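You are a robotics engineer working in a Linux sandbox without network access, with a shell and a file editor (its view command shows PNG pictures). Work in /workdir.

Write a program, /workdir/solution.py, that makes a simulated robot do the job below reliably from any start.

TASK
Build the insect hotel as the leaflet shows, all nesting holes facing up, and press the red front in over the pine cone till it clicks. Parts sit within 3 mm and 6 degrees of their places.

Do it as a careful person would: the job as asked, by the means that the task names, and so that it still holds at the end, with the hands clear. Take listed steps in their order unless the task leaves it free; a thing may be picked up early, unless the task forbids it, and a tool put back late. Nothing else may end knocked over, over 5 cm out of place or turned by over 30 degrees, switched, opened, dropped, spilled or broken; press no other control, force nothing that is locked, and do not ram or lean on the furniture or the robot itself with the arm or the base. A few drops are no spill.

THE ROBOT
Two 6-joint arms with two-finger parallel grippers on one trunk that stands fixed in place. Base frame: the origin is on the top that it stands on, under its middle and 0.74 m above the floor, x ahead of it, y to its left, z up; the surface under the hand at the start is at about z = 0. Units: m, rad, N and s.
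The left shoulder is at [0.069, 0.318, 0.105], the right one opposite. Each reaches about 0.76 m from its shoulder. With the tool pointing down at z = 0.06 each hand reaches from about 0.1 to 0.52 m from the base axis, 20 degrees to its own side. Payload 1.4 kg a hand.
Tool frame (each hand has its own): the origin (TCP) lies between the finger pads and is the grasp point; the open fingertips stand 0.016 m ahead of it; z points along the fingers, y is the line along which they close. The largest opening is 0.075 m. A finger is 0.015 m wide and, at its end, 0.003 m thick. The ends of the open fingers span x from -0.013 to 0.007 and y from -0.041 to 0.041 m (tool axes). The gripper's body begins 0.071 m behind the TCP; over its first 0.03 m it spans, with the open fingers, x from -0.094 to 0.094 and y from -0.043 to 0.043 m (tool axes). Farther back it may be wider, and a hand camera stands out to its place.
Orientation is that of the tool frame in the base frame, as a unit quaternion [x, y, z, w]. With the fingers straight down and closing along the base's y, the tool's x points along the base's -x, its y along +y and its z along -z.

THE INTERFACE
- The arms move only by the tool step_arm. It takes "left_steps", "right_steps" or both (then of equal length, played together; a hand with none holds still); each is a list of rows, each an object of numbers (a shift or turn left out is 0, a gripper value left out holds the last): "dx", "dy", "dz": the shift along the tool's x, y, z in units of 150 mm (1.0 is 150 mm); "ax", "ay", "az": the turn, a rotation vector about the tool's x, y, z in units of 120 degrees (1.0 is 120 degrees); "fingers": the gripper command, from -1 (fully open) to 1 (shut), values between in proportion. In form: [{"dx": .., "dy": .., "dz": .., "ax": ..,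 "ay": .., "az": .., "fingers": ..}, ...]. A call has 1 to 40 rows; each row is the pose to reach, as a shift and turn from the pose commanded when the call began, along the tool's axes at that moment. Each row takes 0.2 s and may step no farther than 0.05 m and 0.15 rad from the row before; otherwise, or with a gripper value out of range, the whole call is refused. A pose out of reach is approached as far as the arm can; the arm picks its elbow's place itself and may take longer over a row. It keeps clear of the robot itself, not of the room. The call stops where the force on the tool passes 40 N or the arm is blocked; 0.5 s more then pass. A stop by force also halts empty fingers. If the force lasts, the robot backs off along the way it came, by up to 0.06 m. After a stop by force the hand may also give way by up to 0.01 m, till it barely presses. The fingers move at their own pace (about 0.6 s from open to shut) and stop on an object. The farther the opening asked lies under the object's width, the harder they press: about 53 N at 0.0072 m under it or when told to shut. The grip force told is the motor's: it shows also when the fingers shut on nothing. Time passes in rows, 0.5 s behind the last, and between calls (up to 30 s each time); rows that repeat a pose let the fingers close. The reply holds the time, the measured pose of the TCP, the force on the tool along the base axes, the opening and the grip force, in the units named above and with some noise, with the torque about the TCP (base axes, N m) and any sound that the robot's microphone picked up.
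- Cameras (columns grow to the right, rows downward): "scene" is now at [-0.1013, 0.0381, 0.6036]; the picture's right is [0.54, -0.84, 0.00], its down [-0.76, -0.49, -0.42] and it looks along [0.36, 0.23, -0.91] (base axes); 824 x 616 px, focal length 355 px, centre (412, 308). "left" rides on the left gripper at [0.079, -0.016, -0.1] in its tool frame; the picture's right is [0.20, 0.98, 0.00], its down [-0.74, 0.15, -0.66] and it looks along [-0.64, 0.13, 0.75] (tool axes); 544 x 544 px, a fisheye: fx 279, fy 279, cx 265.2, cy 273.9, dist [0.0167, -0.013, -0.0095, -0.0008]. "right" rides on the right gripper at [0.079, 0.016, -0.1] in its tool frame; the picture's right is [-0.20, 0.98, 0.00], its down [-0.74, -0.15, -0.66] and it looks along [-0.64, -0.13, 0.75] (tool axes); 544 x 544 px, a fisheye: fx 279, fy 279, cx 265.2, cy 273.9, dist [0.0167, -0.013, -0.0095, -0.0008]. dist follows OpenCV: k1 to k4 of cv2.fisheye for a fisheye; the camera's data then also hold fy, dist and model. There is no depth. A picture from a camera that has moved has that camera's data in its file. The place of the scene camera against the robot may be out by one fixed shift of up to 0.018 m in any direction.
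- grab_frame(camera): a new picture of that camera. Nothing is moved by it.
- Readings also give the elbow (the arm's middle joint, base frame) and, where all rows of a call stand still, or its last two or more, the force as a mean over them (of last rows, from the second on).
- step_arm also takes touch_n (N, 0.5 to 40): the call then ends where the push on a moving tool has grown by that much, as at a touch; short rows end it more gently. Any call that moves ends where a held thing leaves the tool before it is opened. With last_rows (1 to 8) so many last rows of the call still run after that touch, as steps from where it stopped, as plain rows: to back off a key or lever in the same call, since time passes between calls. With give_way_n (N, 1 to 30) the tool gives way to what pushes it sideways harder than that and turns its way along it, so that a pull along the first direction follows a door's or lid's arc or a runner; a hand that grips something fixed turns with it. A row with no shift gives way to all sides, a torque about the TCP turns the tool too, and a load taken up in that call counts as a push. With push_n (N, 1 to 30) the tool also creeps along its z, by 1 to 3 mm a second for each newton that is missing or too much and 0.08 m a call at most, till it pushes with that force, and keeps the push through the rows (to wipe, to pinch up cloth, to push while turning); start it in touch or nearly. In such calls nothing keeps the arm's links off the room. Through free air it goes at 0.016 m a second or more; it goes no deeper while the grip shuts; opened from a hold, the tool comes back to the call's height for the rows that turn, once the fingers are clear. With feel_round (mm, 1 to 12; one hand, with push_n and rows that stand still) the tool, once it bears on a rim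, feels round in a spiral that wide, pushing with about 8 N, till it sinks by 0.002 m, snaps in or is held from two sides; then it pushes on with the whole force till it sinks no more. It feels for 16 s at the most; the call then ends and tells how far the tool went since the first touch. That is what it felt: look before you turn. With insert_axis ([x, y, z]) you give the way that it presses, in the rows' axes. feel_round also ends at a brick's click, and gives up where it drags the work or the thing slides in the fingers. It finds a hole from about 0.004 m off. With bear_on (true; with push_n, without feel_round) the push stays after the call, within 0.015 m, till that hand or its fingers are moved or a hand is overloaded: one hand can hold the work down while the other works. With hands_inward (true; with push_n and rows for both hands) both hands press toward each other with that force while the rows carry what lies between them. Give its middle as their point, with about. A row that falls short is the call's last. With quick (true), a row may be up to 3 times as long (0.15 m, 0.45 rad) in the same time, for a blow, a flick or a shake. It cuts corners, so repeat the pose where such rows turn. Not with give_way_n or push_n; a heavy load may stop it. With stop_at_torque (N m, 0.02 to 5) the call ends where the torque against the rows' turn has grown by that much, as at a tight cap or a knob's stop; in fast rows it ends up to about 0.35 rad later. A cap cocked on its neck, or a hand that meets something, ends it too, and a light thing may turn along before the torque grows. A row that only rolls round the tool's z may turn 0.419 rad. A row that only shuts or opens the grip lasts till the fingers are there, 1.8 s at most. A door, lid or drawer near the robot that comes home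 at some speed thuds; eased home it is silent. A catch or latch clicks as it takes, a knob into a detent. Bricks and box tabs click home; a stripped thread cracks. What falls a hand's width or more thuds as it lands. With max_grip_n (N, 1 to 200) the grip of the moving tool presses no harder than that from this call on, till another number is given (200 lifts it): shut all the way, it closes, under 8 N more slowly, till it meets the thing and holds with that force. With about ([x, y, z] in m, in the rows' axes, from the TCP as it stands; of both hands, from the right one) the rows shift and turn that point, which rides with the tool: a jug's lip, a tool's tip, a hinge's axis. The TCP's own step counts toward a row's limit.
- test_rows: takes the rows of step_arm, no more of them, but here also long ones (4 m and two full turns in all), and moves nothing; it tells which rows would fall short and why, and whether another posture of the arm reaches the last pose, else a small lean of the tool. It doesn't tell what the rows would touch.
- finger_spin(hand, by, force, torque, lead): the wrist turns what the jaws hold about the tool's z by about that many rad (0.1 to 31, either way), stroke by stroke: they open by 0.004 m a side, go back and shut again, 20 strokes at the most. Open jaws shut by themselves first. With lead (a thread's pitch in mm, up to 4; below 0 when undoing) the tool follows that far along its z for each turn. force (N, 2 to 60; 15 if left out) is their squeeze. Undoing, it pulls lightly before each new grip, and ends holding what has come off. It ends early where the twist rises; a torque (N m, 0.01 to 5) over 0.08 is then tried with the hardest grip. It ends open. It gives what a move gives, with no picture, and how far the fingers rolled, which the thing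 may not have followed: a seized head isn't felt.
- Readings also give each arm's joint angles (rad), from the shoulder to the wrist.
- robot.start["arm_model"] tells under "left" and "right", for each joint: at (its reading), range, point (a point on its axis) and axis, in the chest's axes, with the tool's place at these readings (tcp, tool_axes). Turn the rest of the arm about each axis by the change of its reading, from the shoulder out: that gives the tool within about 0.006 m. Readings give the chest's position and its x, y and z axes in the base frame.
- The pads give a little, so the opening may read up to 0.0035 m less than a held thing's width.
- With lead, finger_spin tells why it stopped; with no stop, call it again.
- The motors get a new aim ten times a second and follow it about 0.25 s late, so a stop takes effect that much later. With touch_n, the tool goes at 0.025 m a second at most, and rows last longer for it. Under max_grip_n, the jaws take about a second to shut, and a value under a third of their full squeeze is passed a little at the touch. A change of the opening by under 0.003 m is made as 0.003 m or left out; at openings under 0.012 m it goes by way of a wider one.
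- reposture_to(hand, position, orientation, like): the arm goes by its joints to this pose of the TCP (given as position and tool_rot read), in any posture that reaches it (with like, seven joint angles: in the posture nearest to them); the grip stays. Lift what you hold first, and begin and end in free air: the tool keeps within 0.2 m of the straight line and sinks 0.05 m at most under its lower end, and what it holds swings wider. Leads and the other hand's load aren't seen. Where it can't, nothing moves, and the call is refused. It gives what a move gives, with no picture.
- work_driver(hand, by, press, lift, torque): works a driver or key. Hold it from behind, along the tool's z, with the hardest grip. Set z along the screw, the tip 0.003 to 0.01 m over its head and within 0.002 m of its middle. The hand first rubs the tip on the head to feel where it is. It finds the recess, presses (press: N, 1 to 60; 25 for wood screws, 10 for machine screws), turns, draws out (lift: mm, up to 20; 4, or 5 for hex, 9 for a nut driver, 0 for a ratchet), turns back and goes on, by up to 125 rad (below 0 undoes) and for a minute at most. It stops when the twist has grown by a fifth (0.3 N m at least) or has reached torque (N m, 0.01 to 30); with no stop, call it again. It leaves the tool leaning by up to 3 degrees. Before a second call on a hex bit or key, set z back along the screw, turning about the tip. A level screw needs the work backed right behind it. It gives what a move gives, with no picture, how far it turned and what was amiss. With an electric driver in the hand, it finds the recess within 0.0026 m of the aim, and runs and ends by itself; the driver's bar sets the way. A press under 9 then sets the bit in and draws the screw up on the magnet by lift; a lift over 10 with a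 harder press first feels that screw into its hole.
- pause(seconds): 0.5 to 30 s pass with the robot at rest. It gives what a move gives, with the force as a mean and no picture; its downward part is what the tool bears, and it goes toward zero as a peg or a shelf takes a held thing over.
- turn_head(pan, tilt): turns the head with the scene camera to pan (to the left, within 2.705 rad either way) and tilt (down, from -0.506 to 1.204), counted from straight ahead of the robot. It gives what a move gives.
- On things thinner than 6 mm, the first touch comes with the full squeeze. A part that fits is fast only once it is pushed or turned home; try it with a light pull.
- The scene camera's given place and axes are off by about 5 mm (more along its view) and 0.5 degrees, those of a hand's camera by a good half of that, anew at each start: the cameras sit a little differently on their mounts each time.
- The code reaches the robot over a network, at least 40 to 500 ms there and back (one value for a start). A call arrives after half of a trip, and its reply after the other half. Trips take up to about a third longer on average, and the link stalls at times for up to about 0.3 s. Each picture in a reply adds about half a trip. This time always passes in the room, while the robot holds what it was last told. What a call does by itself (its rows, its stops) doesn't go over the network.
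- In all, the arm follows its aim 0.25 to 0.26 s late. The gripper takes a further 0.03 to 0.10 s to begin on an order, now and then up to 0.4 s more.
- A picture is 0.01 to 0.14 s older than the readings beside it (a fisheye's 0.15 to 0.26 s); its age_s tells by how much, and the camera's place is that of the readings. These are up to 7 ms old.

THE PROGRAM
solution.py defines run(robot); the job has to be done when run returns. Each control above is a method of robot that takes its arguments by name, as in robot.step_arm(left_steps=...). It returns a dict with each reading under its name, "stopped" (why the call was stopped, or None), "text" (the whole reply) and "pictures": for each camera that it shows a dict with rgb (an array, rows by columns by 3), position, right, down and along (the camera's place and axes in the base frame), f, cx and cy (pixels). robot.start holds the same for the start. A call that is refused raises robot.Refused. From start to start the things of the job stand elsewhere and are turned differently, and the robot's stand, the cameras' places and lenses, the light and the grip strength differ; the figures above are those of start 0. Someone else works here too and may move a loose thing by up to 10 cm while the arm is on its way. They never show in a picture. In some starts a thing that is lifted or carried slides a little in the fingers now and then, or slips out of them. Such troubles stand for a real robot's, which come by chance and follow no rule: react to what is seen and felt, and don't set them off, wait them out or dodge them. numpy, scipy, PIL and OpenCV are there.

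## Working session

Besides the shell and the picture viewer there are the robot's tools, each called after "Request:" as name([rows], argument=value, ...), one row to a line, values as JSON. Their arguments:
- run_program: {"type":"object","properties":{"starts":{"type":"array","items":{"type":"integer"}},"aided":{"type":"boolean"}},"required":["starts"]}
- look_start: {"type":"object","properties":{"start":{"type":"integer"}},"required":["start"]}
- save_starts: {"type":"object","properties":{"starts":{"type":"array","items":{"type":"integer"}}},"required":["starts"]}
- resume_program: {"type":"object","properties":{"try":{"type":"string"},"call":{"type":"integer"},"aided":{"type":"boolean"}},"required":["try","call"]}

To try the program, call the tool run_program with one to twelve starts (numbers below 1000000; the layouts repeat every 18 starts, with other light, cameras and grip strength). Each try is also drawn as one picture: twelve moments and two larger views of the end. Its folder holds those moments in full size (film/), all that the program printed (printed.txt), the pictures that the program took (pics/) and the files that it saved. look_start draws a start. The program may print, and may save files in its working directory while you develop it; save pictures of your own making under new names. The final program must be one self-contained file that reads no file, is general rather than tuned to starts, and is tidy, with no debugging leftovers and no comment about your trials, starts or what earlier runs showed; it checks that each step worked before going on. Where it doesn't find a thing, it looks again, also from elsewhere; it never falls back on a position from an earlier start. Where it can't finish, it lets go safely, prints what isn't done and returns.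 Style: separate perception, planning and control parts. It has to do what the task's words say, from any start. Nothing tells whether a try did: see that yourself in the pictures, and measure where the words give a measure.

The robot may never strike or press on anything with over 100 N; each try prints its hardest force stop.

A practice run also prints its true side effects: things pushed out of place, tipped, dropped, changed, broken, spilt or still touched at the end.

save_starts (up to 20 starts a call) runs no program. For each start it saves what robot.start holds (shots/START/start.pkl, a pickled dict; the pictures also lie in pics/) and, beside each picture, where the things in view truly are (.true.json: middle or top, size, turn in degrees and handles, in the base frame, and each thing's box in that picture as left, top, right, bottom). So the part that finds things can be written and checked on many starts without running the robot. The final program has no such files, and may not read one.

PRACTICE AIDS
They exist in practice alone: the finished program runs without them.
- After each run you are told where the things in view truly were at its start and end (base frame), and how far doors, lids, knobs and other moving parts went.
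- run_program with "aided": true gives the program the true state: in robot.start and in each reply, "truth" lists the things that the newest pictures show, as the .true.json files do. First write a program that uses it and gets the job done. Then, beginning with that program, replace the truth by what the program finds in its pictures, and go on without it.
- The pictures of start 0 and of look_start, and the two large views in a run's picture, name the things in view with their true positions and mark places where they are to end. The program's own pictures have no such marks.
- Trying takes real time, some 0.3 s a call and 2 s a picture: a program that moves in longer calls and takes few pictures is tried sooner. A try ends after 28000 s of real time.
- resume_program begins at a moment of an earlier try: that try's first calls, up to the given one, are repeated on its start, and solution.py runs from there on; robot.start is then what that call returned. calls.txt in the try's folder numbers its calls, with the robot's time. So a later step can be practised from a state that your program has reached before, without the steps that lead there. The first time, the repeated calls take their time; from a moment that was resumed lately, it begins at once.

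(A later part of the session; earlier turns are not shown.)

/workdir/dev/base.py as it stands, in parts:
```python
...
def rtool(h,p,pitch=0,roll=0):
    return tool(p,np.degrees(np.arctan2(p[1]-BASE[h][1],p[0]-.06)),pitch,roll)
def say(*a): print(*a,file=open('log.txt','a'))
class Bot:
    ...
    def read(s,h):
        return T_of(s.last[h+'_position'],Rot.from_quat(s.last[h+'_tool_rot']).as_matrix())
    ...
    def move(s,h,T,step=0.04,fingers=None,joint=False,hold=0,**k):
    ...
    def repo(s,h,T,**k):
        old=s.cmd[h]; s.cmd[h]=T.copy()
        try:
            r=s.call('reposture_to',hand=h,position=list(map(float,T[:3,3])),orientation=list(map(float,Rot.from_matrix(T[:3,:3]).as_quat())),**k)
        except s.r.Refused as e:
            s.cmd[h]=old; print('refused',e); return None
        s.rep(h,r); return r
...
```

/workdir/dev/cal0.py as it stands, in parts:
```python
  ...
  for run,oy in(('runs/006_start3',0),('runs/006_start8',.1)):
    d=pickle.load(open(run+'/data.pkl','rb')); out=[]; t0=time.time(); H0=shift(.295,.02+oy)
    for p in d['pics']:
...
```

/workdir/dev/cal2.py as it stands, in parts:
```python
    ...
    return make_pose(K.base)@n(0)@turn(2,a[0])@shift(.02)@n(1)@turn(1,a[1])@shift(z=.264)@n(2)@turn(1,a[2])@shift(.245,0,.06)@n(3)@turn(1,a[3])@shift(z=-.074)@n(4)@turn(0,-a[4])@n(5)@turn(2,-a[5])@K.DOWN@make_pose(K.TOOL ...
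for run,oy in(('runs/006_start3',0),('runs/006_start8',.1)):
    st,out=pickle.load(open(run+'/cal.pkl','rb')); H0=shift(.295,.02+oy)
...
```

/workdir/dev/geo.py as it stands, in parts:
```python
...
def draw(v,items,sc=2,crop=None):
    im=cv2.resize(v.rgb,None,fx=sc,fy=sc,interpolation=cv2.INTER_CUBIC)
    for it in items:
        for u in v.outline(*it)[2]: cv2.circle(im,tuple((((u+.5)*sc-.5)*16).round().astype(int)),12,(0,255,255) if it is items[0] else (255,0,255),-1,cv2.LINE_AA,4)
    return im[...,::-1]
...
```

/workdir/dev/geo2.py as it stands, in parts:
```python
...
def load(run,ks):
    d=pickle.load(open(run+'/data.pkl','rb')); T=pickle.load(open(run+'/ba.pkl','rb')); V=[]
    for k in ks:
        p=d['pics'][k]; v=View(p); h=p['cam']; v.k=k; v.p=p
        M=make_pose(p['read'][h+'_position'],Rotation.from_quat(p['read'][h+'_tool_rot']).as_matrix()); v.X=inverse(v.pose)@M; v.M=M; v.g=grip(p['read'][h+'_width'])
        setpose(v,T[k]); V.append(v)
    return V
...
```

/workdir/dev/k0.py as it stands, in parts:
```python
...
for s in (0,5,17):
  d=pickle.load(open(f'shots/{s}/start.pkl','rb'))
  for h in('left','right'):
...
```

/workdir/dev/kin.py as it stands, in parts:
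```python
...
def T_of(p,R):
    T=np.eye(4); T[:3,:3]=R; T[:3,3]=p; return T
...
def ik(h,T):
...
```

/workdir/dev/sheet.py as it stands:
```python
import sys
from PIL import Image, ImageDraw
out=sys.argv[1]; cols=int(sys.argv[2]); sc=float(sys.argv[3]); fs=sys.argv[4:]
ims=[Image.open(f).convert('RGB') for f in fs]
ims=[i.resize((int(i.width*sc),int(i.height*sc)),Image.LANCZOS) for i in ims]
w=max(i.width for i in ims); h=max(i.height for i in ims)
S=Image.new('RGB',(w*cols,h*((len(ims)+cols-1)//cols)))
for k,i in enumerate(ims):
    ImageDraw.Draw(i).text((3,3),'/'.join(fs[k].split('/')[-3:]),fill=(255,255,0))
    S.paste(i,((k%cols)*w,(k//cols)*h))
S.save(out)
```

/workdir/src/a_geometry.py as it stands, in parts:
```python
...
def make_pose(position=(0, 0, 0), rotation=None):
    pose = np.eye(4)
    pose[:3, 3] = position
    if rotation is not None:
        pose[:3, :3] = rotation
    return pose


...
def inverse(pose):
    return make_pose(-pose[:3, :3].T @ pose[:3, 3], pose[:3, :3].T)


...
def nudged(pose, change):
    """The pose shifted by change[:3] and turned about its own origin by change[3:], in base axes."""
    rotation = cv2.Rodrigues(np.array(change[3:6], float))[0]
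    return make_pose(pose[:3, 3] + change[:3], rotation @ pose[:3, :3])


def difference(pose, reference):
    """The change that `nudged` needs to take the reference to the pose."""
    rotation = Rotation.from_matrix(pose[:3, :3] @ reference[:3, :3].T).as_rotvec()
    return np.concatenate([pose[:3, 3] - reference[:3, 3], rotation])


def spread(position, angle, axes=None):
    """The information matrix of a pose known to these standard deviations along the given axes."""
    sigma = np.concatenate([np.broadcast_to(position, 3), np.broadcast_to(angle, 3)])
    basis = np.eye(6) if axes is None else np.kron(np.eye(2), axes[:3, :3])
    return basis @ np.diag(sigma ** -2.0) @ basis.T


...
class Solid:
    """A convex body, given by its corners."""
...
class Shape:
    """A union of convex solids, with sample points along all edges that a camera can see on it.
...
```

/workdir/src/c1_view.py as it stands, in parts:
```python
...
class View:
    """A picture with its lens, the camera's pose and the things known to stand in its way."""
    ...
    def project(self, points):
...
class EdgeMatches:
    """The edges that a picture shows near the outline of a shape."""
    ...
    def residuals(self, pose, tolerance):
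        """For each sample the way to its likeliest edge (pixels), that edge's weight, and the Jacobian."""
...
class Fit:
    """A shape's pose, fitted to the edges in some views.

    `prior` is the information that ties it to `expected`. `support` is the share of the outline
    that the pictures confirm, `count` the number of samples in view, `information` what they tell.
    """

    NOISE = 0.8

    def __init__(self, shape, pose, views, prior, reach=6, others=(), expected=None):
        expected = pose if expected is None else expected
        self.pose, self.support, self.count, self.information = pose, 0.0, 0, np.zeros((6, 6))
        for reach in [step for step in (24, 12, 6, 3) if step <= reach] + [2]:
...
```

```bash
cd /workdir && cat runs/007_start17/log.txt | cut -c1-150; tail -22 runs/007_start35/log.txt | cut -c1-120
```

```text
1 t=1.2 r [ 0.3  -0.25  0.15] err [-0.3  0.6  0.9] [ 0.   0.1 -0.5] dq [ 1  1 -4  5  1 10] F [0.6, -0.1, 0.6] w 0.0749  
2 t=2.7 r [ 0.3  -0.25  0.15] err [-0.4  0.1 -0.3] [0.1 0.1 0.1] dq [-1  0  2  0 -3 -2] F [-0.4, 0.1, -0.4] w 0.0  
start    t=2.7 q-q0 [-1  0  0  1 -2 -2] q-cmd [-1  0  0  1 -2 -2] p [-0.4  0.1 -0.3] F [-0.4, 0.1, -0.4] 
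d=30     t=3.6 q-q0 [31 23 24 36 29 31] q-cmd [ 1 -7 -6  6 -1  1] p [-13.7   0.9 -10.5] F [1.6, -0.2, 0.8] 
d=32     t=4.6 q-q0 [27 28 29 36 29 30] q-cmd [-5 -4 -3  4 -3 -2] p [-14.6  -0.5 -12.7] F [-2.1, -0.2, -2.2] 
d=34     t=5.6 q-q0 [29 28 33 34 31 31] q-cmd [-5 -6 -1  0 -3 -3] p [-14.9   0.2 -13.6] F [0.9, 0.7, 0.7] 
d=35     t=6.7 q-q0 [39 32 33 39 36 38] q-cmd [ 4 -3 -2  4  1  3] p [-16.3   1.1 -14.2] F [1.8, 0.1, 0.5] 
d=36     t=7.7 q-q0 [38 32 36 36 36 38] q-cmd [ 2 -4  0  0  0  2] p [-16.4   0.9 -15. ] F [1.1, -0.3, 0.7] 
d=30     t=8.6 q-q0 [36 32 29 34 31 33] q-cmd [ 6  2 -1  4  1  3] p [-14.2   1.6 -13.6] F [1.0, -0.2, -0.6] 
d=24     t=9.6 q-q0 [25 28 21 29 22 24] q-cmd [ 1  4 -3  5 -2  0] p [-11.    0.9 -11. ] F [0.9, 0.9, 0.2] 
d=18     t=10.7 q-q0 [20 19 19 18 19 21] q-cmd [2 1 1 0 1 3] p [-8.3  1.  -8.9] F [0.9, -0.7, 0.7] 
d=12     t=11.7 q-q0 [15 16 14 15 12 16] q-cmd [3 4 2 3 0 4] p [-6.6  0.6 -6.9] F [-0.2, -1.1, -1.1] 
d=6      t=12.7 q-q0 [10  9 10  8  9 14] q-cmd [4 3 4 2 3 8] p [-3.9  0.8 -4.7] F [-0.1, -1.4, 0.0] 
d=0      t=13.7 q-q0 [3 4 0 3 3 0] q-cmd [3 4 0 3 3 0] p [-0.4  0.  -0.6] F [-0.3, 0.4, -0.9] 
d=-2     t=14.6 q-q0 [ 3  4 -6  3  3  0] q-cmd [ 5  6 -4  5  5  2] p [0.6 0.2 0.3] F [-0.6, -0.3, -0.9] 
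d=-3     t=15.8 q-q0 [-1  2 -6 -1 -2 -2] q-cmd [ 2  5 -3  2  1  1] p [1.4 0.2 1. ] F [-0.4, -0.4, -1.7] 
d=-4     t=16.7 q-q0 [-3 -2 -6 -1 -2 -2] q-cmd [ 1  2 -2  3  2  2] p [ 1.2 -0.2  1.8] F [-0.2, 0.5, 0.1] 
d=-30    t=17.7 q-q0 [-23 -31 -28 -22 -30 -26] q-cmd [ 7 -1  2  8  0  4] p [10.3 -0.4 14.3] F [0.5, -1.2, 0.6] 
pause    t=19.5 q-q0 [-25 -31 -28 -25 -28 -26] q-cmd [ 5 -1  2  5  2  4] p [10.8 -0.5 14.5] F [-0.3, 0.1, 0.5] 
pause    t=25.3 q-q0 [-25 -31 -28 -25 -28 -26] q-cmd [ 5 -1  2  5  2  4] p [10.8 -0.6 14.5] F [0.2, -0.4, -0.8] 
d=0      t=26.3 q-q0 [ 4 -5  0 -1  0  5] q-cmd [ 4 -5  0 -1  0  5] p [-0.1  1.4  1.1] F [1.2, 0.4, 1.0] 
dither   t=35.1 q-q0 [ 6  2 -4  3  3  3] q-cmd [ 6  2 -4  3  3  3] p [0.  1.1 0.3] F [0.2, -0.2, 0.6] 
d=40,0   t=36.5 q-q0 [4 7 3 1 3 2] q-cmd [4 7 3 1 3 2] p [-0.4  0.6 -2.3] F [-0.8, -0.6, -0.2] 
2 t=2.6 r [ 0.3  -0.25  0.15] err [ 0.3 -0.1 -0.1] [ 0.   0.1 -0. ] dq [-1  2 -2  1  0 -1] F [-0.6, -0.1, 0.0] w 0.0  
start    t=2.6 q-q0 [ 1  2 -2  1  0 -2] q-cmd [ 1  2 -2  1  0 -2] p [ 0.3 -0.1 -0.1] F [-0.6, -0.1, 0.0] 
d=30     t=3.5 q-q0 [34 21 29 32 31 33] q-cmd [ 4 -9 -1  2  1  3] p [-14.6   1.1 -11.5] F [1.6, 0.5, 1.2] 
d=32     t=4.3 q-q0 [34 26 31 31 29 33] q-cmd [ 2 -6 -1 -1 -3  1] p [-14.3   1.5 -13.1] F [-0.7, 0.3, 0.0] 
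d=34     t=5.2 q-q0 [39 30 33 34 36 40] q-cmd [ 5 -4 -1  0  2  6] p [-15.2   1.8 -14.3] F [-0.2, 0.5, 0.5] 
d=35     t=6.0 q-q0 [39 32 35 32 36 38] q-cmd [ 4 -3  0 -3  1  3] p [-15.5   1.5 -14.9] F [-0.4, -0.1, 0.7] 
d=36     t=6.9 q-q0 [38 33 35 34 35 38] q-cmd [ 2 -3 -1 -2 -1  2] p [-15.9   1.2 -15.3] F [-1.0, -0.6, 0.4] 
d=30     t=7.7 q-q0 [36 32 35 29 29 35] q-cmd [ 6  2  5 -1 -1  5] p [-14.4   1.8 -14.9] F [0.5, -0.6, 1.2] 
d=24     t=8.6 q-q0 [24 28 33 24 24 26] q-cmd [0 4 9 0 0 2] p [-12.3   0.2 -14. ] F [0.1, 0.8, 0.6] 
d=18     t=9.4 q-q0 [20 23 21 20 21 24] q-cmd [2 5 3 2 3 6] p [ -8.6   0.6 -10. ] F [-1.5, -0.1, -0.5] 
d=12     t=10.3 q-q0 [13 12 19 10 16  9] q-cmd [ 1  0  7 -2  4 -3] p [-6.3 -0.4 -7.8] F [-0.6, 0.5, 0.5] 
d=6      t=11.1 q-q0 [ 6  7 15  1  9  5] q-cmd [ 0  1  9 -5  3 -1] p [-3.4 -0.7 -5.5] F [-0.1, 0.1, -0.5] 
d=0      t=12.0 q-q0 [-1  2  5 -1  2  0] q-cmd [-1  2  5 -1  2  0] p [-0.9 -0.9 -1.7] F [-1.3, 0.3, -0.7] 
d=-2     t=12.8 q-q0 [ 3  2 -2  1  3  2] q-cmd [5 4 0 3 5 4] p [ 0.3  0.2 -0.1] F [1.2, 0.1, 2.0] 
d=-3     t=13.7 q-q0 [-4 -5 -2 -4 -5 -5] q-cmd [-1 -2  1 -1 -2 -2] p [ 1.3 -0.2  1.2] F [0.2, 0.3, 0.1] 
d=-4     t=14.5 q-q0 [-3 -3  0 -4 -4 -3] q-cmd [1 1 4 0 0 1] p [1.2 0.  1.1] F [-0.5, -0.7, -0.8] 
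d=-30    t=15.4 q-q0 [-29 -28 -25 -32 -30 -31] q-cmd [ 1  2  5 -2  0 -1] p [12.1 -1.3 12.9] F [0.1, 0.1, -0.3] 
pause    t=17.0 q-q0 [-29 -28 -25 -32 -30 -31] q-cmd [ 1  2  5 -2  0 -1] p [12.  -1.3 12.8] F [0.2, 1.0, -1.2] 
pause    t=22.7 q-q0 [-29 -28 -25 -32 -30 -31] q-cmd [ 1  2  5 -2  0 -1] p [12.1 -1.3 13. ] F [0.3, 0.1, -0.4] 
d=0      t=23.5 q-q0 [-10  -7   1  -6  -4 -10] q-cmd [-10  -7   1  -6  -4 -10] p [ 1.1 -2.2  0.9] F [1.6, 0.7, 1.3] 
dither   t=32.2 q-q0 [-3  2 -4  1 -4  0] q-cmd [-3  2 -4  1 -4  0] p [ 0.6 -0.2  0.6] F [-0.3, -0.2, 0.2] 
d=40,0   t=33.4 q-q0 [  8  12 -18  11   2   7] q-cmd [  8  12 -18  11   2   7] p [0.8 1.9 1. ] F [-0.8, 1.0, -0.3] 
```

```bash
cd /workdir && cat > dev/e4.py <<'EOF'
def main(b):
    h='right'; rng=np.random.default_rng(0)
    def rep(tag,r):
        q=np.array(r[h+'_joint angles'])[[0,1,3,4,5,6]]
        say('%-8s'%(tag),'q-cmd',((q-ik(h,b.cmd[h]))*1e3).round().astype(int),'p',((b.read(h)[:3,3]-T0[:3,3])*1e3).round(1),'F',r[h+'_wrist_force'],r['stopped'] or '')
    b.rep=lambda *a:0
    T0=A=rtool(h,[.3,-.25,.15],10); b.repo(h,T0); b.move(h,T0,fingers=1); rep('start',b.last)
    for hold in(1,2,4,8,16):
        T0=T_of(rng.uniform(-.02,.02,3),np.eye(3))@A; b.move(h,T0,hold=hold); rep('move h%d'%hold,b.last)
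        for i in range(2): b.move(h,T0,hold=hold-1); rep(' again',b.last)
    T0=rtool(h,[.29,-.25,.04],0); b.move(h,T0); rep('low',b.last)
    for z in(-6,-12,-15,-18,-22,-22,-28):
        b.move(h,T_of([0,0,z*1e-3],np.eye(3))@T0); rep('z=%d'%z,b.last)
    b.move(h,b.cmd[h],hold=10); rep('hold',b.last)
    for x,y in((0,0),(3,0),(8,0),(16,0),(0,0),(0,4),(0,10),(0,20),(0,0)):
        b.move(h,T_of([x*1e-3,y*1e-3,-.022],np.eye(3))@T0); rep('%d,%d'%(x,y),b.last)
    b.move(h,T0); rep('up',b.last)
    b.move(h,T_of([0,0,-.04],np.eye(3))@T0,step=.005,touch_n=4); rep('touch',b.last); say(b.last['text'][:300])
    b.move(h,b.cmd[h]); rep('same',b.last)
    b.move(h,T_of([0,0,.04],np.eye(3))@b.cmd[h],hold=3); rep('up40',b.last)
EOF
cat dev/kin.py dev/base.py dev/e4.py > solution.py
```

```text
(no output)
```

Request:
run_program(starts=[17], aided=true)

```text
start 17: the program ran to its end; ended at 60 s after 39 calls; force stops 0; side effects: none; picture: runs/008_start17/film.png
truly, at the start (base frame, m): short divider middle [0.4, -0.145, 0.038], turned 0.0 degrees; long divider middle [0.4, -0.205, 0.038], turned 0.0 degrees; bamboo tube middle [0.217, 0.414, 0.046], turned 28.0 degrees; bamboo tube middle [0.149, 0.038, 0.034], turned -76.0 degrees; bamboo tube middle [0.152, 0.304, 0.034], turned 122.0 degrees; bamboo tube middle [0.305, 0.37, 0.046], turned 110.0 degrees; bamboo tube middle [0.353, 0.309, 0.046], turned -16.0 degrees; bamboo tube middle [0.305, 0.25, 0.046], turned -150.0 degrees; bamboo tube middle [0.48, 0.252, 0.046], turned -99.0 degrees; drilled block middle [0.151, -0.212, 0.034], turned 22.0 degrees; drilled block middle [0.157, -0.066, 0.034], turned 158.0 degrees; drilled block middle [0.282, -0.147, 0.046], turned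 96.0 degrees; nesting brick middle [0.227, -0.304, 0.046], turned -22.0 degrees; reed bundle middle [0.385, 0.19, 0.046], turned -90.0 degrees; pine cone middle [0.465, 0.168, 0.033], turned -97.0 degrees; roof board middle [0.4, -0.274, 0.052], turned 0.0 degrees
truly, at the end (base frame, m): short divider middle [0.4, -0.145, 0.038], turned 0.0 degrees; long divider middle [0.4, -0.205, 0.038], turned 0.0 degrees; bamboo tube middle [0.217, 0.414, 0.046], turned 28.0 degrees; bamboo tube middle [0.149, 0.038, 0.034], turned -76.0 degrees; bamboo tube middle [0.152, 0.304, 0.034], turned 122.0 degrees; bamboo tube middle [0.305, 0.37, 0.046], turned 110.0 degrees; bamboo tube middle [0.353, 0.309, 0.046], turned -16.0 degrees; bamboo tube middle [0.305, 0.25, 0.046], turned -150.0 degrees; bamboo tube middle [0.48, 0.252, 0.046], turned -99.0 degrees; drilled block middle [0.151, -0.212, 0.034], turned 22.0 degrees; drilled block middle [0.157, -0.066, 0.034], turned 158.0 degrees; drilled block middle [0.282, -0.147, 0.046], turned 96.0 degrees; nesting brick middle [0.227, -0.304, 0.046], turned -22.0 degrees; reed bundle middle [0.385, 0.19, 0.046], turned -90.0 degrees; pine cone middle [0.465, 0.168, 0.033], turned -97.0 degrees; roof board middle [0.401, -0.278, 0.051], turned 0.0 degrees
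```

```bash
cd /workdir && cat runs/008_start17/log.txt | cut -c1-200
```

```text
start    q-cmd [ 1  4 -2  1 -2 -2] p [ 0.2  0.2 -0.4] F [-0.2, 0.2, -0.3] 
move h1  q-cmd [ 2 -5 -8 12  0  0] p [-1.1  0.2  3.2] F [1.0, -0.1, 0.4] 
 again   q-cmd [ 2 -5 -8 12  0  0] p [-1.1  0.2  3.2] F [0.1, 0.2, 0.1] 
 again   q-cmd [ 2 -5 -8 12  0  0] p [-1.1  0.2  3.1] F [0.4, 1.1, 0.3] 
move h2  q-cmd [ 6 -1  1  6 -4  2] p [-2.5  1.4 -0.3] F [0.4, -0.1, -0.4] 
 again   q-cmd [ 6 -1  1  6 -4  2] p [-2.5  1.4 -0.3] F [-0.1, 1.1, 0.2] 
 again   q-cmd [ 6 -1  1  6 -4  2] p [-2.5  1.5 -0.3] F [-0.1, -0.7, -1.1] 
move h4  q-cmd [ 7 -6  1 10  0  3] p [-3.3  1.   1.4] F [-0.6, 0.7, -0.7] 
 again   q-cmd [ 7 -6 -1 10  0  3] p [-3.2  1.   1.4] F [-0.6, -0.5, 0.4] 
 again   q-cmd [ 7 -6 -1 10  0  3] p [-3.2  1.   1.5] F [0.3, -0.7, 0.4] 
move h8  q-cmd [ 6 -5 -6  9  0  2] p [-1.5  1.2  3. ] F [0.4, -0.3, 0.2] 
 again   q-cmd [ 6 -5 -6  9  0  2] p [-1.5  1.2  3. ] F [-0.5, -0.5, -0.3] 
 again   q-cmd [ 6 -5 -6  9  0  2] p [-1.5  1.2  3. ] F [-0.6, 0.0, -0.3] 
move h16 q-cmd [ 4 -1  6  2  2  0] p [-1.8  0.5 -1.2] F [-0.3, 0.6, -0.5] 
 again   q-cmd [ 4 -1  6  2  2  0] p [-1.8  0.5 -1.2] F [0.7, -0.5, 0.2] 
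 again   q-cmd [ 4 -1  6  2  2  0] p [-1.7  0.5 -1.1] F [-0.1, 0.2, -0.3] 
low      q-cmd [  6   2   3 -10  -2   2] p [ 0.9  2.1 -1.4] F [1.1, -0.7, 0.8] 
z=-6     q-cmd [ 6 -4 -6  5 -2  2] p [ 0.8  1.7 -3.8] F [-0.2, 0.9, 5.0] 
z=-12    q-cmd [  6 -13 -20  25   2   3] p [ 1.   1.7 -4.4] F [0.4, 1.0, 9.0] 
z=-15    q-cmd [  6 -16 -26  37   3   3] p [ 1.2  1.2 -4.6] F [-1.2, 0.9, 10.6] 
z=-18    q-cmd [  6 -21 -33  48   5   3] p [ 1.3  1.  -4.6] F [-1.2, 0.9, 10.8] 
z=-22    q-cmd [  6 -34 -38  56   7   3] p [ 1.7  0.7 -5.1] F [-0.6, 1.9, 13.6] 
z=-22    q-cmd [  6 -34 -38  56   9   3] p [ 1.7  0.6 -5.1] F [-1.2, 0.9, 12.7] 
z=-28    q-cmd [  6 -44 -50  79   9   3] p [ 1.7  0.2 -5.7] F [-1.0, 2.4, 17.5] 
hold     q-cmd [  6 -44 -50  79  10   3] p [ 1.8  0.  -5.7] F [-0.9, 1.8, 17.0] 
0,0      q-cmd [  8 -37 -33  50  10   3] p [ 2.   0.1 -5.4] F [-1.3, 1.0, 12.8] 
3,0      q-cmd [  8 -40 -28  58  10   7] p [ 1.6 -0.1 -5.4] F [-1.6, 1.0, 11.5] 
8,0      q-cmd [  5 -43 -22  76  10   9] p [ 0.5 -1.8 -5.2] F [-3.4, 0.6, 10.8] 
16,0     q-cmd [  8 -44 -13 103  10  15] p [-0.7 -2.6 -4.8] F [-4.6, 0.8, 12.5] 
0,0      q-cmd [  1 -35 -31  52  10   5] p [ 1.2 -1.3 -6. ] F [0.4, 1.9, 13.1] 
0,4      q-cmd [ -3 -37 -28  50  12  -4] p [ 0.8  1.5 -6.7] F [-0.4, 0.5, 10.6] 
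0,10     q-cmd [  2 -21 -26  37  14   2] p [  1.7   8.5 -11.5] F [0.0, 0.4, 4.4] 
0,20     q-cmd [ -2 -23 -18  28  14   3] p [  2.1  18.  -12.4] F [0.3, 0.4, 5.5] 
0,0      q-cmd [  8 -22 -24  30  16   9] p [  2.7   0.2 -11.6] F [-2.1, 0.6, 7.6] 
up       q-cmd [ 1 11  0  1 10  2] p [ 0.1 -1.6 -2.1] F [0.9, 0.8, -1.9] 
touch    q-cmd [ -1 -49 -78 125  10  -2] p [ 2.3 -1.7 -9.6] F [1.0, -0.3, 2.3] stopped in row 4 (right hand): the force on the tool changed by as much as was asked; the commanded pose now lies on the 
time: 57.7
left_position: [0.3969, 0.296, 0.1066]
left_tool_rot: [0.001, 1.0, -0.003, -0.011]
left_wrist_force: [0.0, -0.5, 0.2]
left_moment: [0.02, 0.01, 0.0]
left_width: 0.0749
left_grip_force: 0.1
left_joint angles: [0.007, 0.447, 0.0, 1.354, 1.363, 1.566, 0.005]
left_elbow: [0.194, 0.299, 0.343]
same     q-cmd [  1 -49 -78 125  10   0] p [ 2.1 -1.3 -9.5] F [0.4, -0.5, 1.9] 
up40     q-cmd [ -1 -31 -88 121  10  -2] p [ 0.8 -2.2 29.6] F [0.8, 0.1, -0.1] 
```

```bash
cd /workdir
python dev/sheet.py view/a.png 4 0.48 $(for i in 1 2 4 6 7 8 10 11 12 13 15 16; do echo shots/$i/pics/*scene.png; done)
```

```text
(no output)
```

View /workdir/view/a.png

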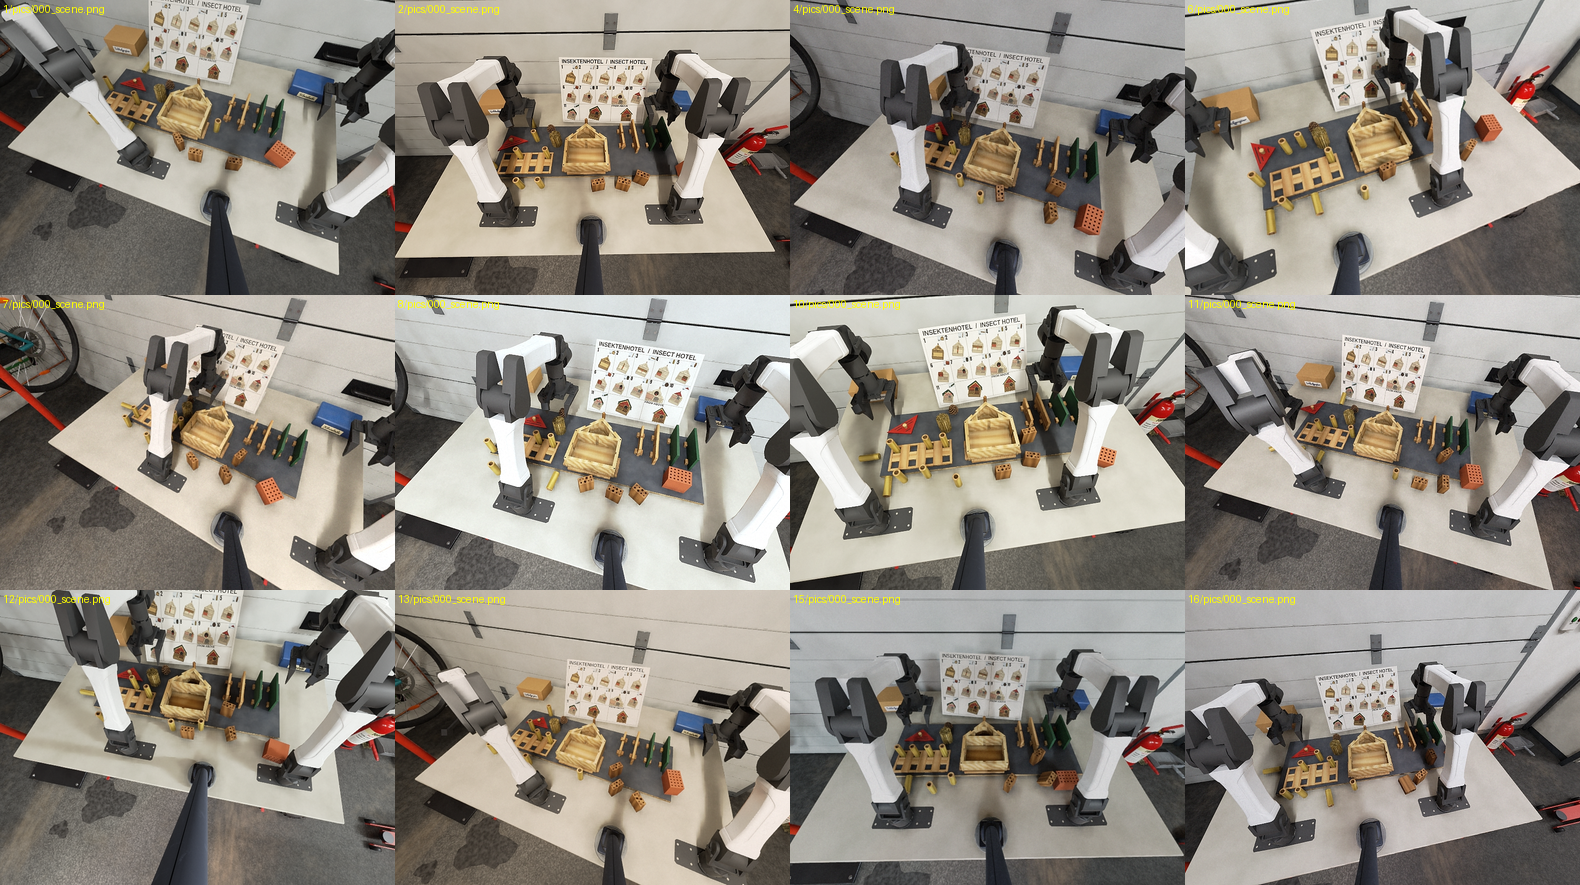

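```bash
cd /workdir && cat > dev/t.py <<'EOF'
import sys; sys.path.insert(0,'dev')
from orth import *
O={0:(350,250),1:(400,200),13:(400,200),11:(400,100),6:(400,-200),16:(400,-50)}
ims=[]
def rect(v,o):
    j,i=np.meshgrid(np.arange(800),np.arange(330)); X=np.stack([o[0]+450-i*2.,o[1]+800-j*2.,0*i],-1)*MM
    im=np.ascontiguousarray(cv2.remap(v.rgb,v.project(X).astype(np.float32),None,cv2.INTER_CUBIC)[...,::-1])
    for q in range(0,800,50):
        cv2.putText(im,'%d'%(800-2*q),(q-10,327),0,.35,(255,0,0))
        for r in range(25,330,50): cv2.circle(im,(q,r),1,(255,0,255),-1); cv2.putText(im,'%d'%(450-2*r),(2,r+4),0,.35,(255,0,0))
    return im
for s in(0,1,13,11):
    st=pickle.load(open(f'shots/{s}/start.pkl','rb')); ims.append(rect(View(st['pictures']['scene']),O[s]))
for r,o in(('runs/006_start3',(400,0)),('runs/006_start8',(400,100))):
    ims.append(rect(View(pickle.load(open(r+'/data.pkl','rb'))['pics'][0]),o))
cv2.imwrite('view/a.png',np.vstack([np.hstack(ims[i:i+2]) for i in range(0,len(ims),2)]))
EOF
python dev/t.py
```

```text
(no output)
```

View /workdir/view/a.png

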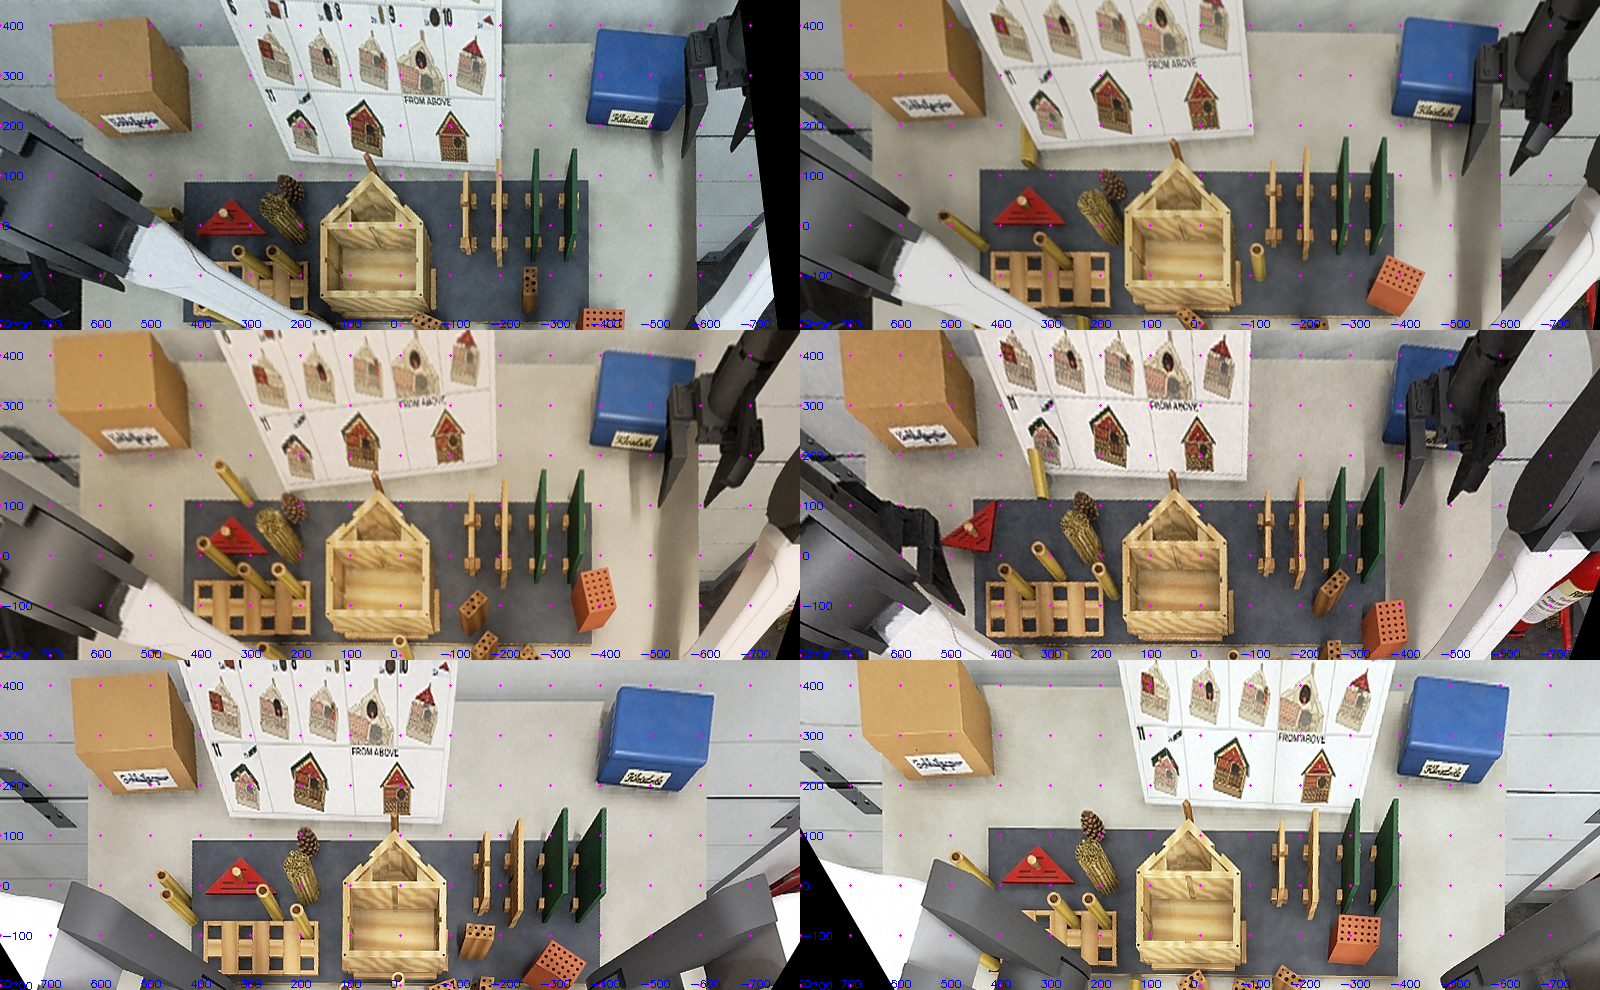

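```bash
cd /workdir
cat > dev/fing.py <<'EOF'
import sys; sys.path.insert(0,'dev')
from geo2 import *
F=dict(xf=7,xf2=7,zt=16,xb0=-7,xb1=-34,xb2=-73,t0=2,t1=7,t2=22,g=0,g2=0,tb1=7,tb2=22)
def fingers(w,F):
    globals().update({k+'_':v for k,v in F.items()}); h=w/2/MM
    sec=[[(xf_,g_,zt_),(xf_,t0_,zt_),(xb0_,g_,zt_),(xb0_,t0_,zt_)],[(xf2_,g2_,-43),(xf2_,t2_,-43),(xb2_,g2_,-43),(xb2_,t2_,-43)]]
    return Shape([Solid(np.array([(x,s*(h+y),z) for q in sec for x,y,z in q])*MM) for s in(1,-1)],spacing=2*MM)
d=pickle.load(open('runs/005_start5/data.pkl','rb')); ims=[]
for k in(15,17,19,23,24,25):
    p=d['pics'][k]; v=View(p); h=p['cam']; M=make_pose(p['read'][h+'_position'],Rotation.from_quat(p['read'][h+'_tool_rot']).as_matrix()); v.pose=inverse(M)@v.pose
    v.rgb=(255*(v.rgb/255.)**.6).astype(np.uint8); w=p['read'][h+'_width']; print(h,w)
    ims.append(draw(v,[(fingers(w,F),np.eye(4))],2.2)[440:900,150:950])
cv2.imwrite('view/a.png',np.vstack([np.hstack(ims[i:i+2]) for i in range(0,len(ims),2)]))
EOF
python dev/fing.py
```

```text
left 0.0749
left 0.038
left 0.0
left 0.0749
left 0.038
left 0.0
```

View /workdir/view/a.png

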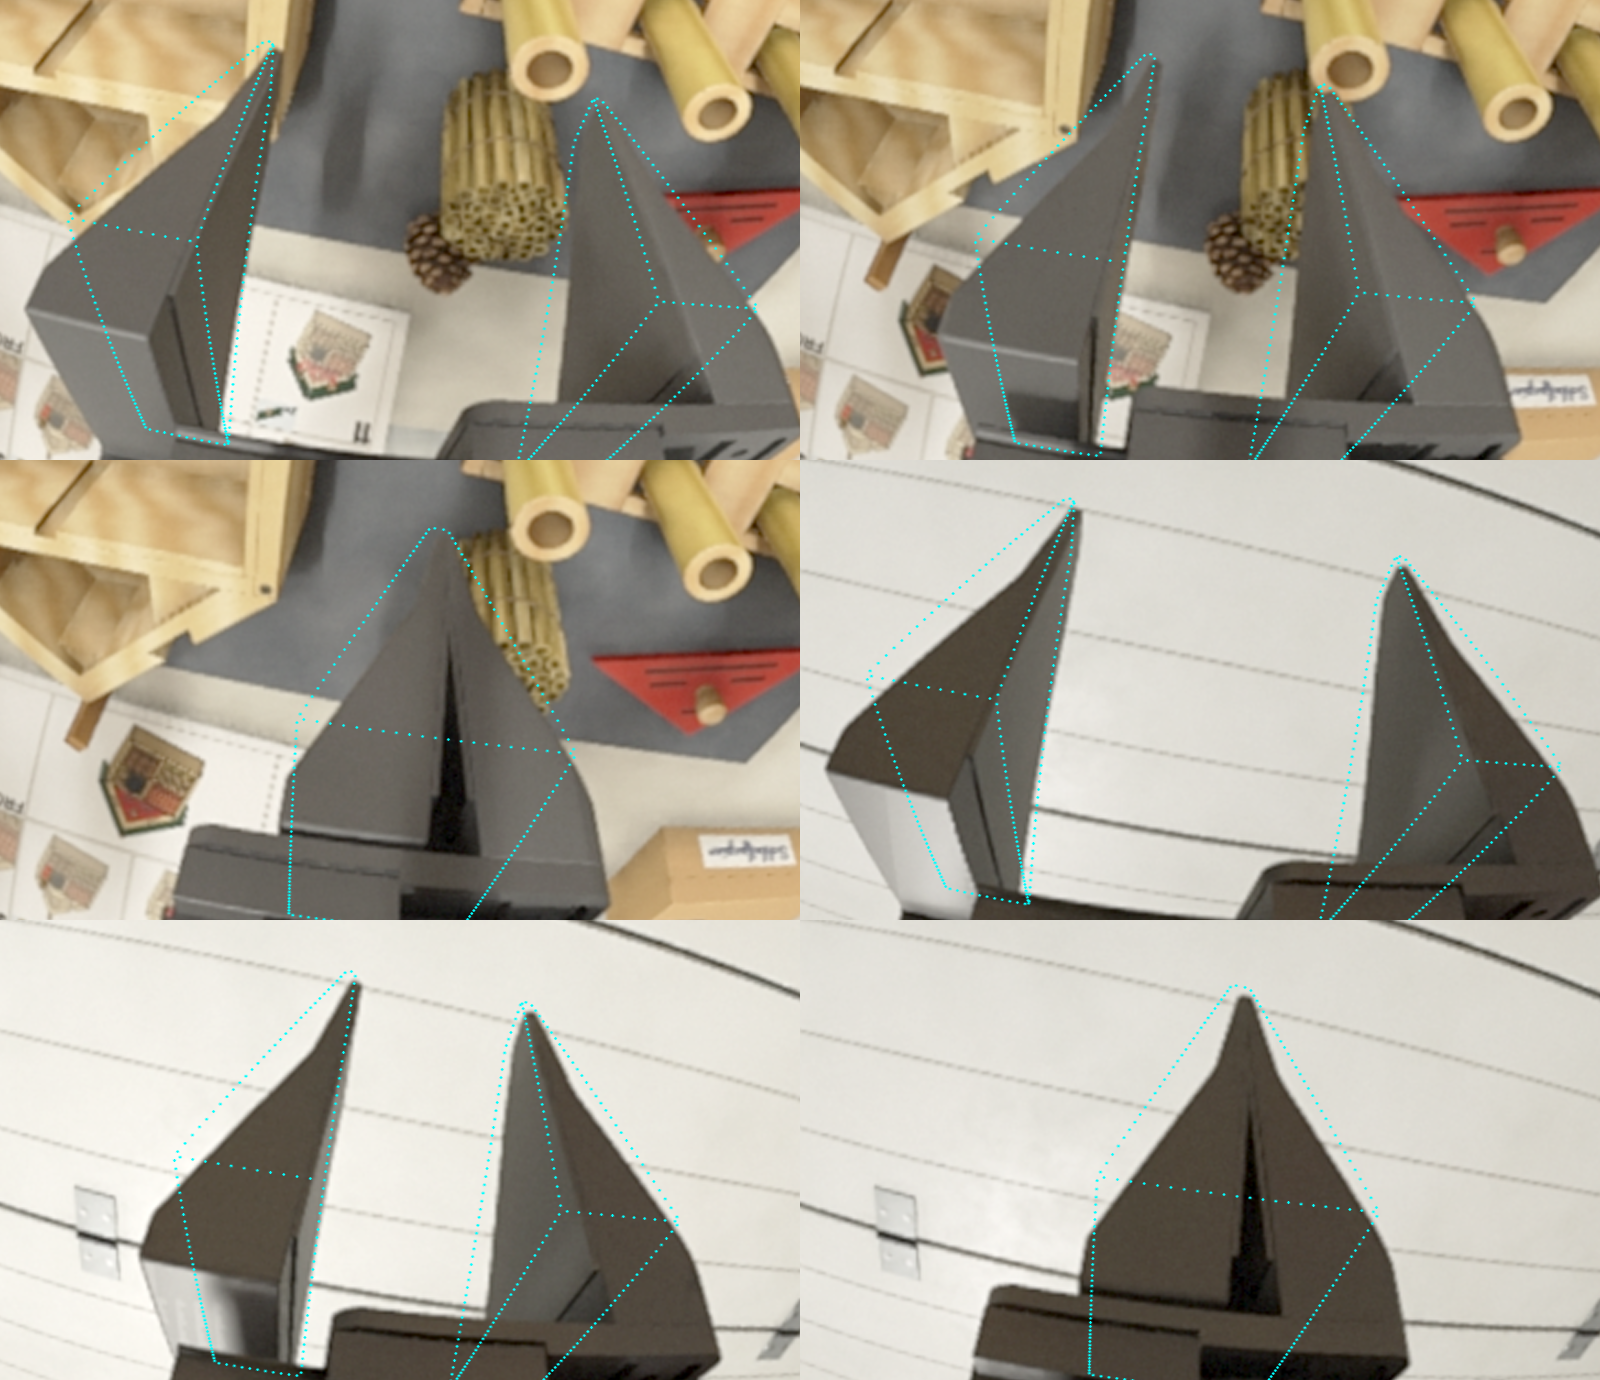

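```bash
cd /workdir && cat > dev/fing.py <<'EOF'
import sys; sys.path.insert(0,'dev')
from geo2 import *
F=dict(z1=-6,z2=-45,z3=-51,xb0=-7,xb1=-30,xb2=-75,t0=1.7,t1=6,t2=23,t3=24,g1=0,g2=2,xf2=7)
def fingers(w,F):
    globals().update({k+'_':v for k,v in F.items()}); h=w/2/MM
    sec=[(16,7,xb0_,0,t0_),(z1_,7,xb1_,g1_,t1_),(z2_,7,xb2_,g2_,t2_)]
    return Shape([Solid(np.array([(x,s*(h+y),z) for z,xf,xb,g,t in sec[i:i+2] for x in(xf,xb) for y in(g,t)])*MM) for s in(1,-1) for i in range(2)],spacing=2*MM)
BAR=Shape([box((-100,10),(-70,70),(-90,-52))])
C=[]
for run in('5','9','2'):
    d=pickle.load(open(f'runs/005_start{run}/data.pkl','rb')); V=[]
    for k in(15,17,19,23,24,25):
        p=d['pics'][k]; v=View(p); h=p['cam']; M=make_pose(p['read'][h+'_position'],Rotation.from_quat(p['read'][h+'_tool_rot']).as_matrix()); v.pose=inverse(M)@v.pose if not V else V[0].pose; v.w=p['read'][h+'_width']; v.blockers=[(BAR,np.eye(4),0)]; V.append(v)
    C.append([V,Fit(fingers(.075,F),np.eye(4),[V[3]],spread(.003,.005),12).pose])
free=['z1','xb0','xb1','xb2','t0','t1','t2','g1','g2']; n=len(free); P=spread(.003,.005)
for reach in(6,6,4,4,3,3,2,2,2,2):
    A=np.zeros((n+18,n+18)); A[:n,:n]=np.eye(n)*.1; b=np.zeros(n+18)
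    for c,(V,T) in enumerate(C):
        sl=slice(n+6*c,n+6*c+6); A[sl,sl]+=P; b[sl]-=P@difference(T,np.eye(4))
        for v in V:
            S=fingers(v.w,F); D=[]
            for k in free:
                S2=fingers(v.w,{**F,k:F[k]+1e-3}); i=cKDTree(S2.points).query(S.points)[1]; e=(S2.points[i]-S.points)/1e-3; e[np.linalg.norm(e,axis=1)>.01]=0; D.append(e)
            m=EdgeMatches(v,S,T,reach); r,w,J=m.residuals(T,reach*.5); K=np.zeros((len(r),n+18)); K[:,:n]=np.einsum('ni,nik->nk',m.pull,np.stack(D,-1)[m.chosen]); K[:,sl]=J; A+=(K.T*w)@K; b+=(K.T*w)@r; v.sup=w.mean()
    x=np.linalg.solve(A,b)
    for k,e in zip(free,x): F[k]+=e
    for c in range(3): C[c][1]=nudged(C[c][1],x[n+6*c:n+6*c+6])
print({k:round(float(v),1) for k,v in F.items()})
for V,T in C:
    print(difference(T,np.eye(4))*1e3,np.array([v.sup for v in V]))
    for v in V[::3]: print('   ',difference(Fit(fingers(v.w,F),np.eye(4),[v],P,12).pose,T)*1e3)
for r in('3','8'):
    d=pickle.load(open(f'runs/006_start{r}/data.pkl','rb'))
    for h in HANDS:
        V=[]
        for p in [p for p in d['pics'] if p['cam']==h][:12]:
            v=View(p); M=make_pose(p['read'][h+'_position'],Rotation.from_quat(p['read'][h+'_tool_rot']).as_matrix()); v.pose=inverse(M)@v.pose if not V else V[0].pose; v.blockers=[(BAR,np.eye(4),0)]; V.append(v)
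        for W in(V[:6],V[6:]):
            f=Fit(fingers(.0749,F),np.eye(4),W,P,24); print(r,h,difference(f.pose,np.eye(4))*1e3,'%.2f'%f.support)
EOF
python dev/fing.py
```

```text
{'z1': -10.3, 'z2': -45.0, 'z3': -51.0, 'xb0': -8.5, 'xb1': -28.4, 'xb2': -54.5, 't0': 1.9, 't1': 6.4, 't2': 20.6, 't3': 24.0, 'g1': 0.1, 'g2': 1.7, 'xf2': 7.0}
[-0.34  1.79 -1.85 -4.68 -6.15 -1.3 ] [0.44 0.22 0.36 0.54 0.42 0.49]
    [-0.09  0.1   0.58  1.13  3.35  1.73]
    [-0.24  0.04  0.42 -0.1   0.77  0.46]
[ 0.11 -2.5  -5.93 -0.02 -6.92 -1.9 ] [0.43 0.19 0.4  0.62 0.43 0.51]
    [-0.2   0.04  1.13  1.45  4.2   0.24]
    [-0.2   0.04  0.2  -1.19 -0.09  0.43]
[ 0.67 -0.77 -1.87 -4.42 -4.66 -5.11] [0.45 0.23 0.36 0.55 0.43 0.48]
    [-0.2   0.1   0.88  1.44  2.53  2.76]
    [-0.23  0.13  0.51  0.74  1.21  3.14]
3 left [-0.56 -2.66 -2.33 -1.24 -2.69 -6.24] 0.60
3 left [-0.55 -2.68 -2.21  1.19 -2.67 -5.38] 0.58
3 right [ 3.01  1.93 -3.78  9.99 -3.63  3.9 ] 0.56
3 right [ 3.02  1.95 -3.89  9.77 -4.05  4.09] 0.60
8 left [  2.7   -2.79  -8.02   0.74 -10.57  -7.05] 0.64
8 left [ 2.68 -2.82 -7.78  1.4  -9.61 -7.73] 0.60
8 right [ 1.1   0.76 -4.4   6.55 -4.13  1.6 ] 0.58
8 right [ 1.11  0.78 -4.5   7.15 -3.79  2.05] 0.60
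```

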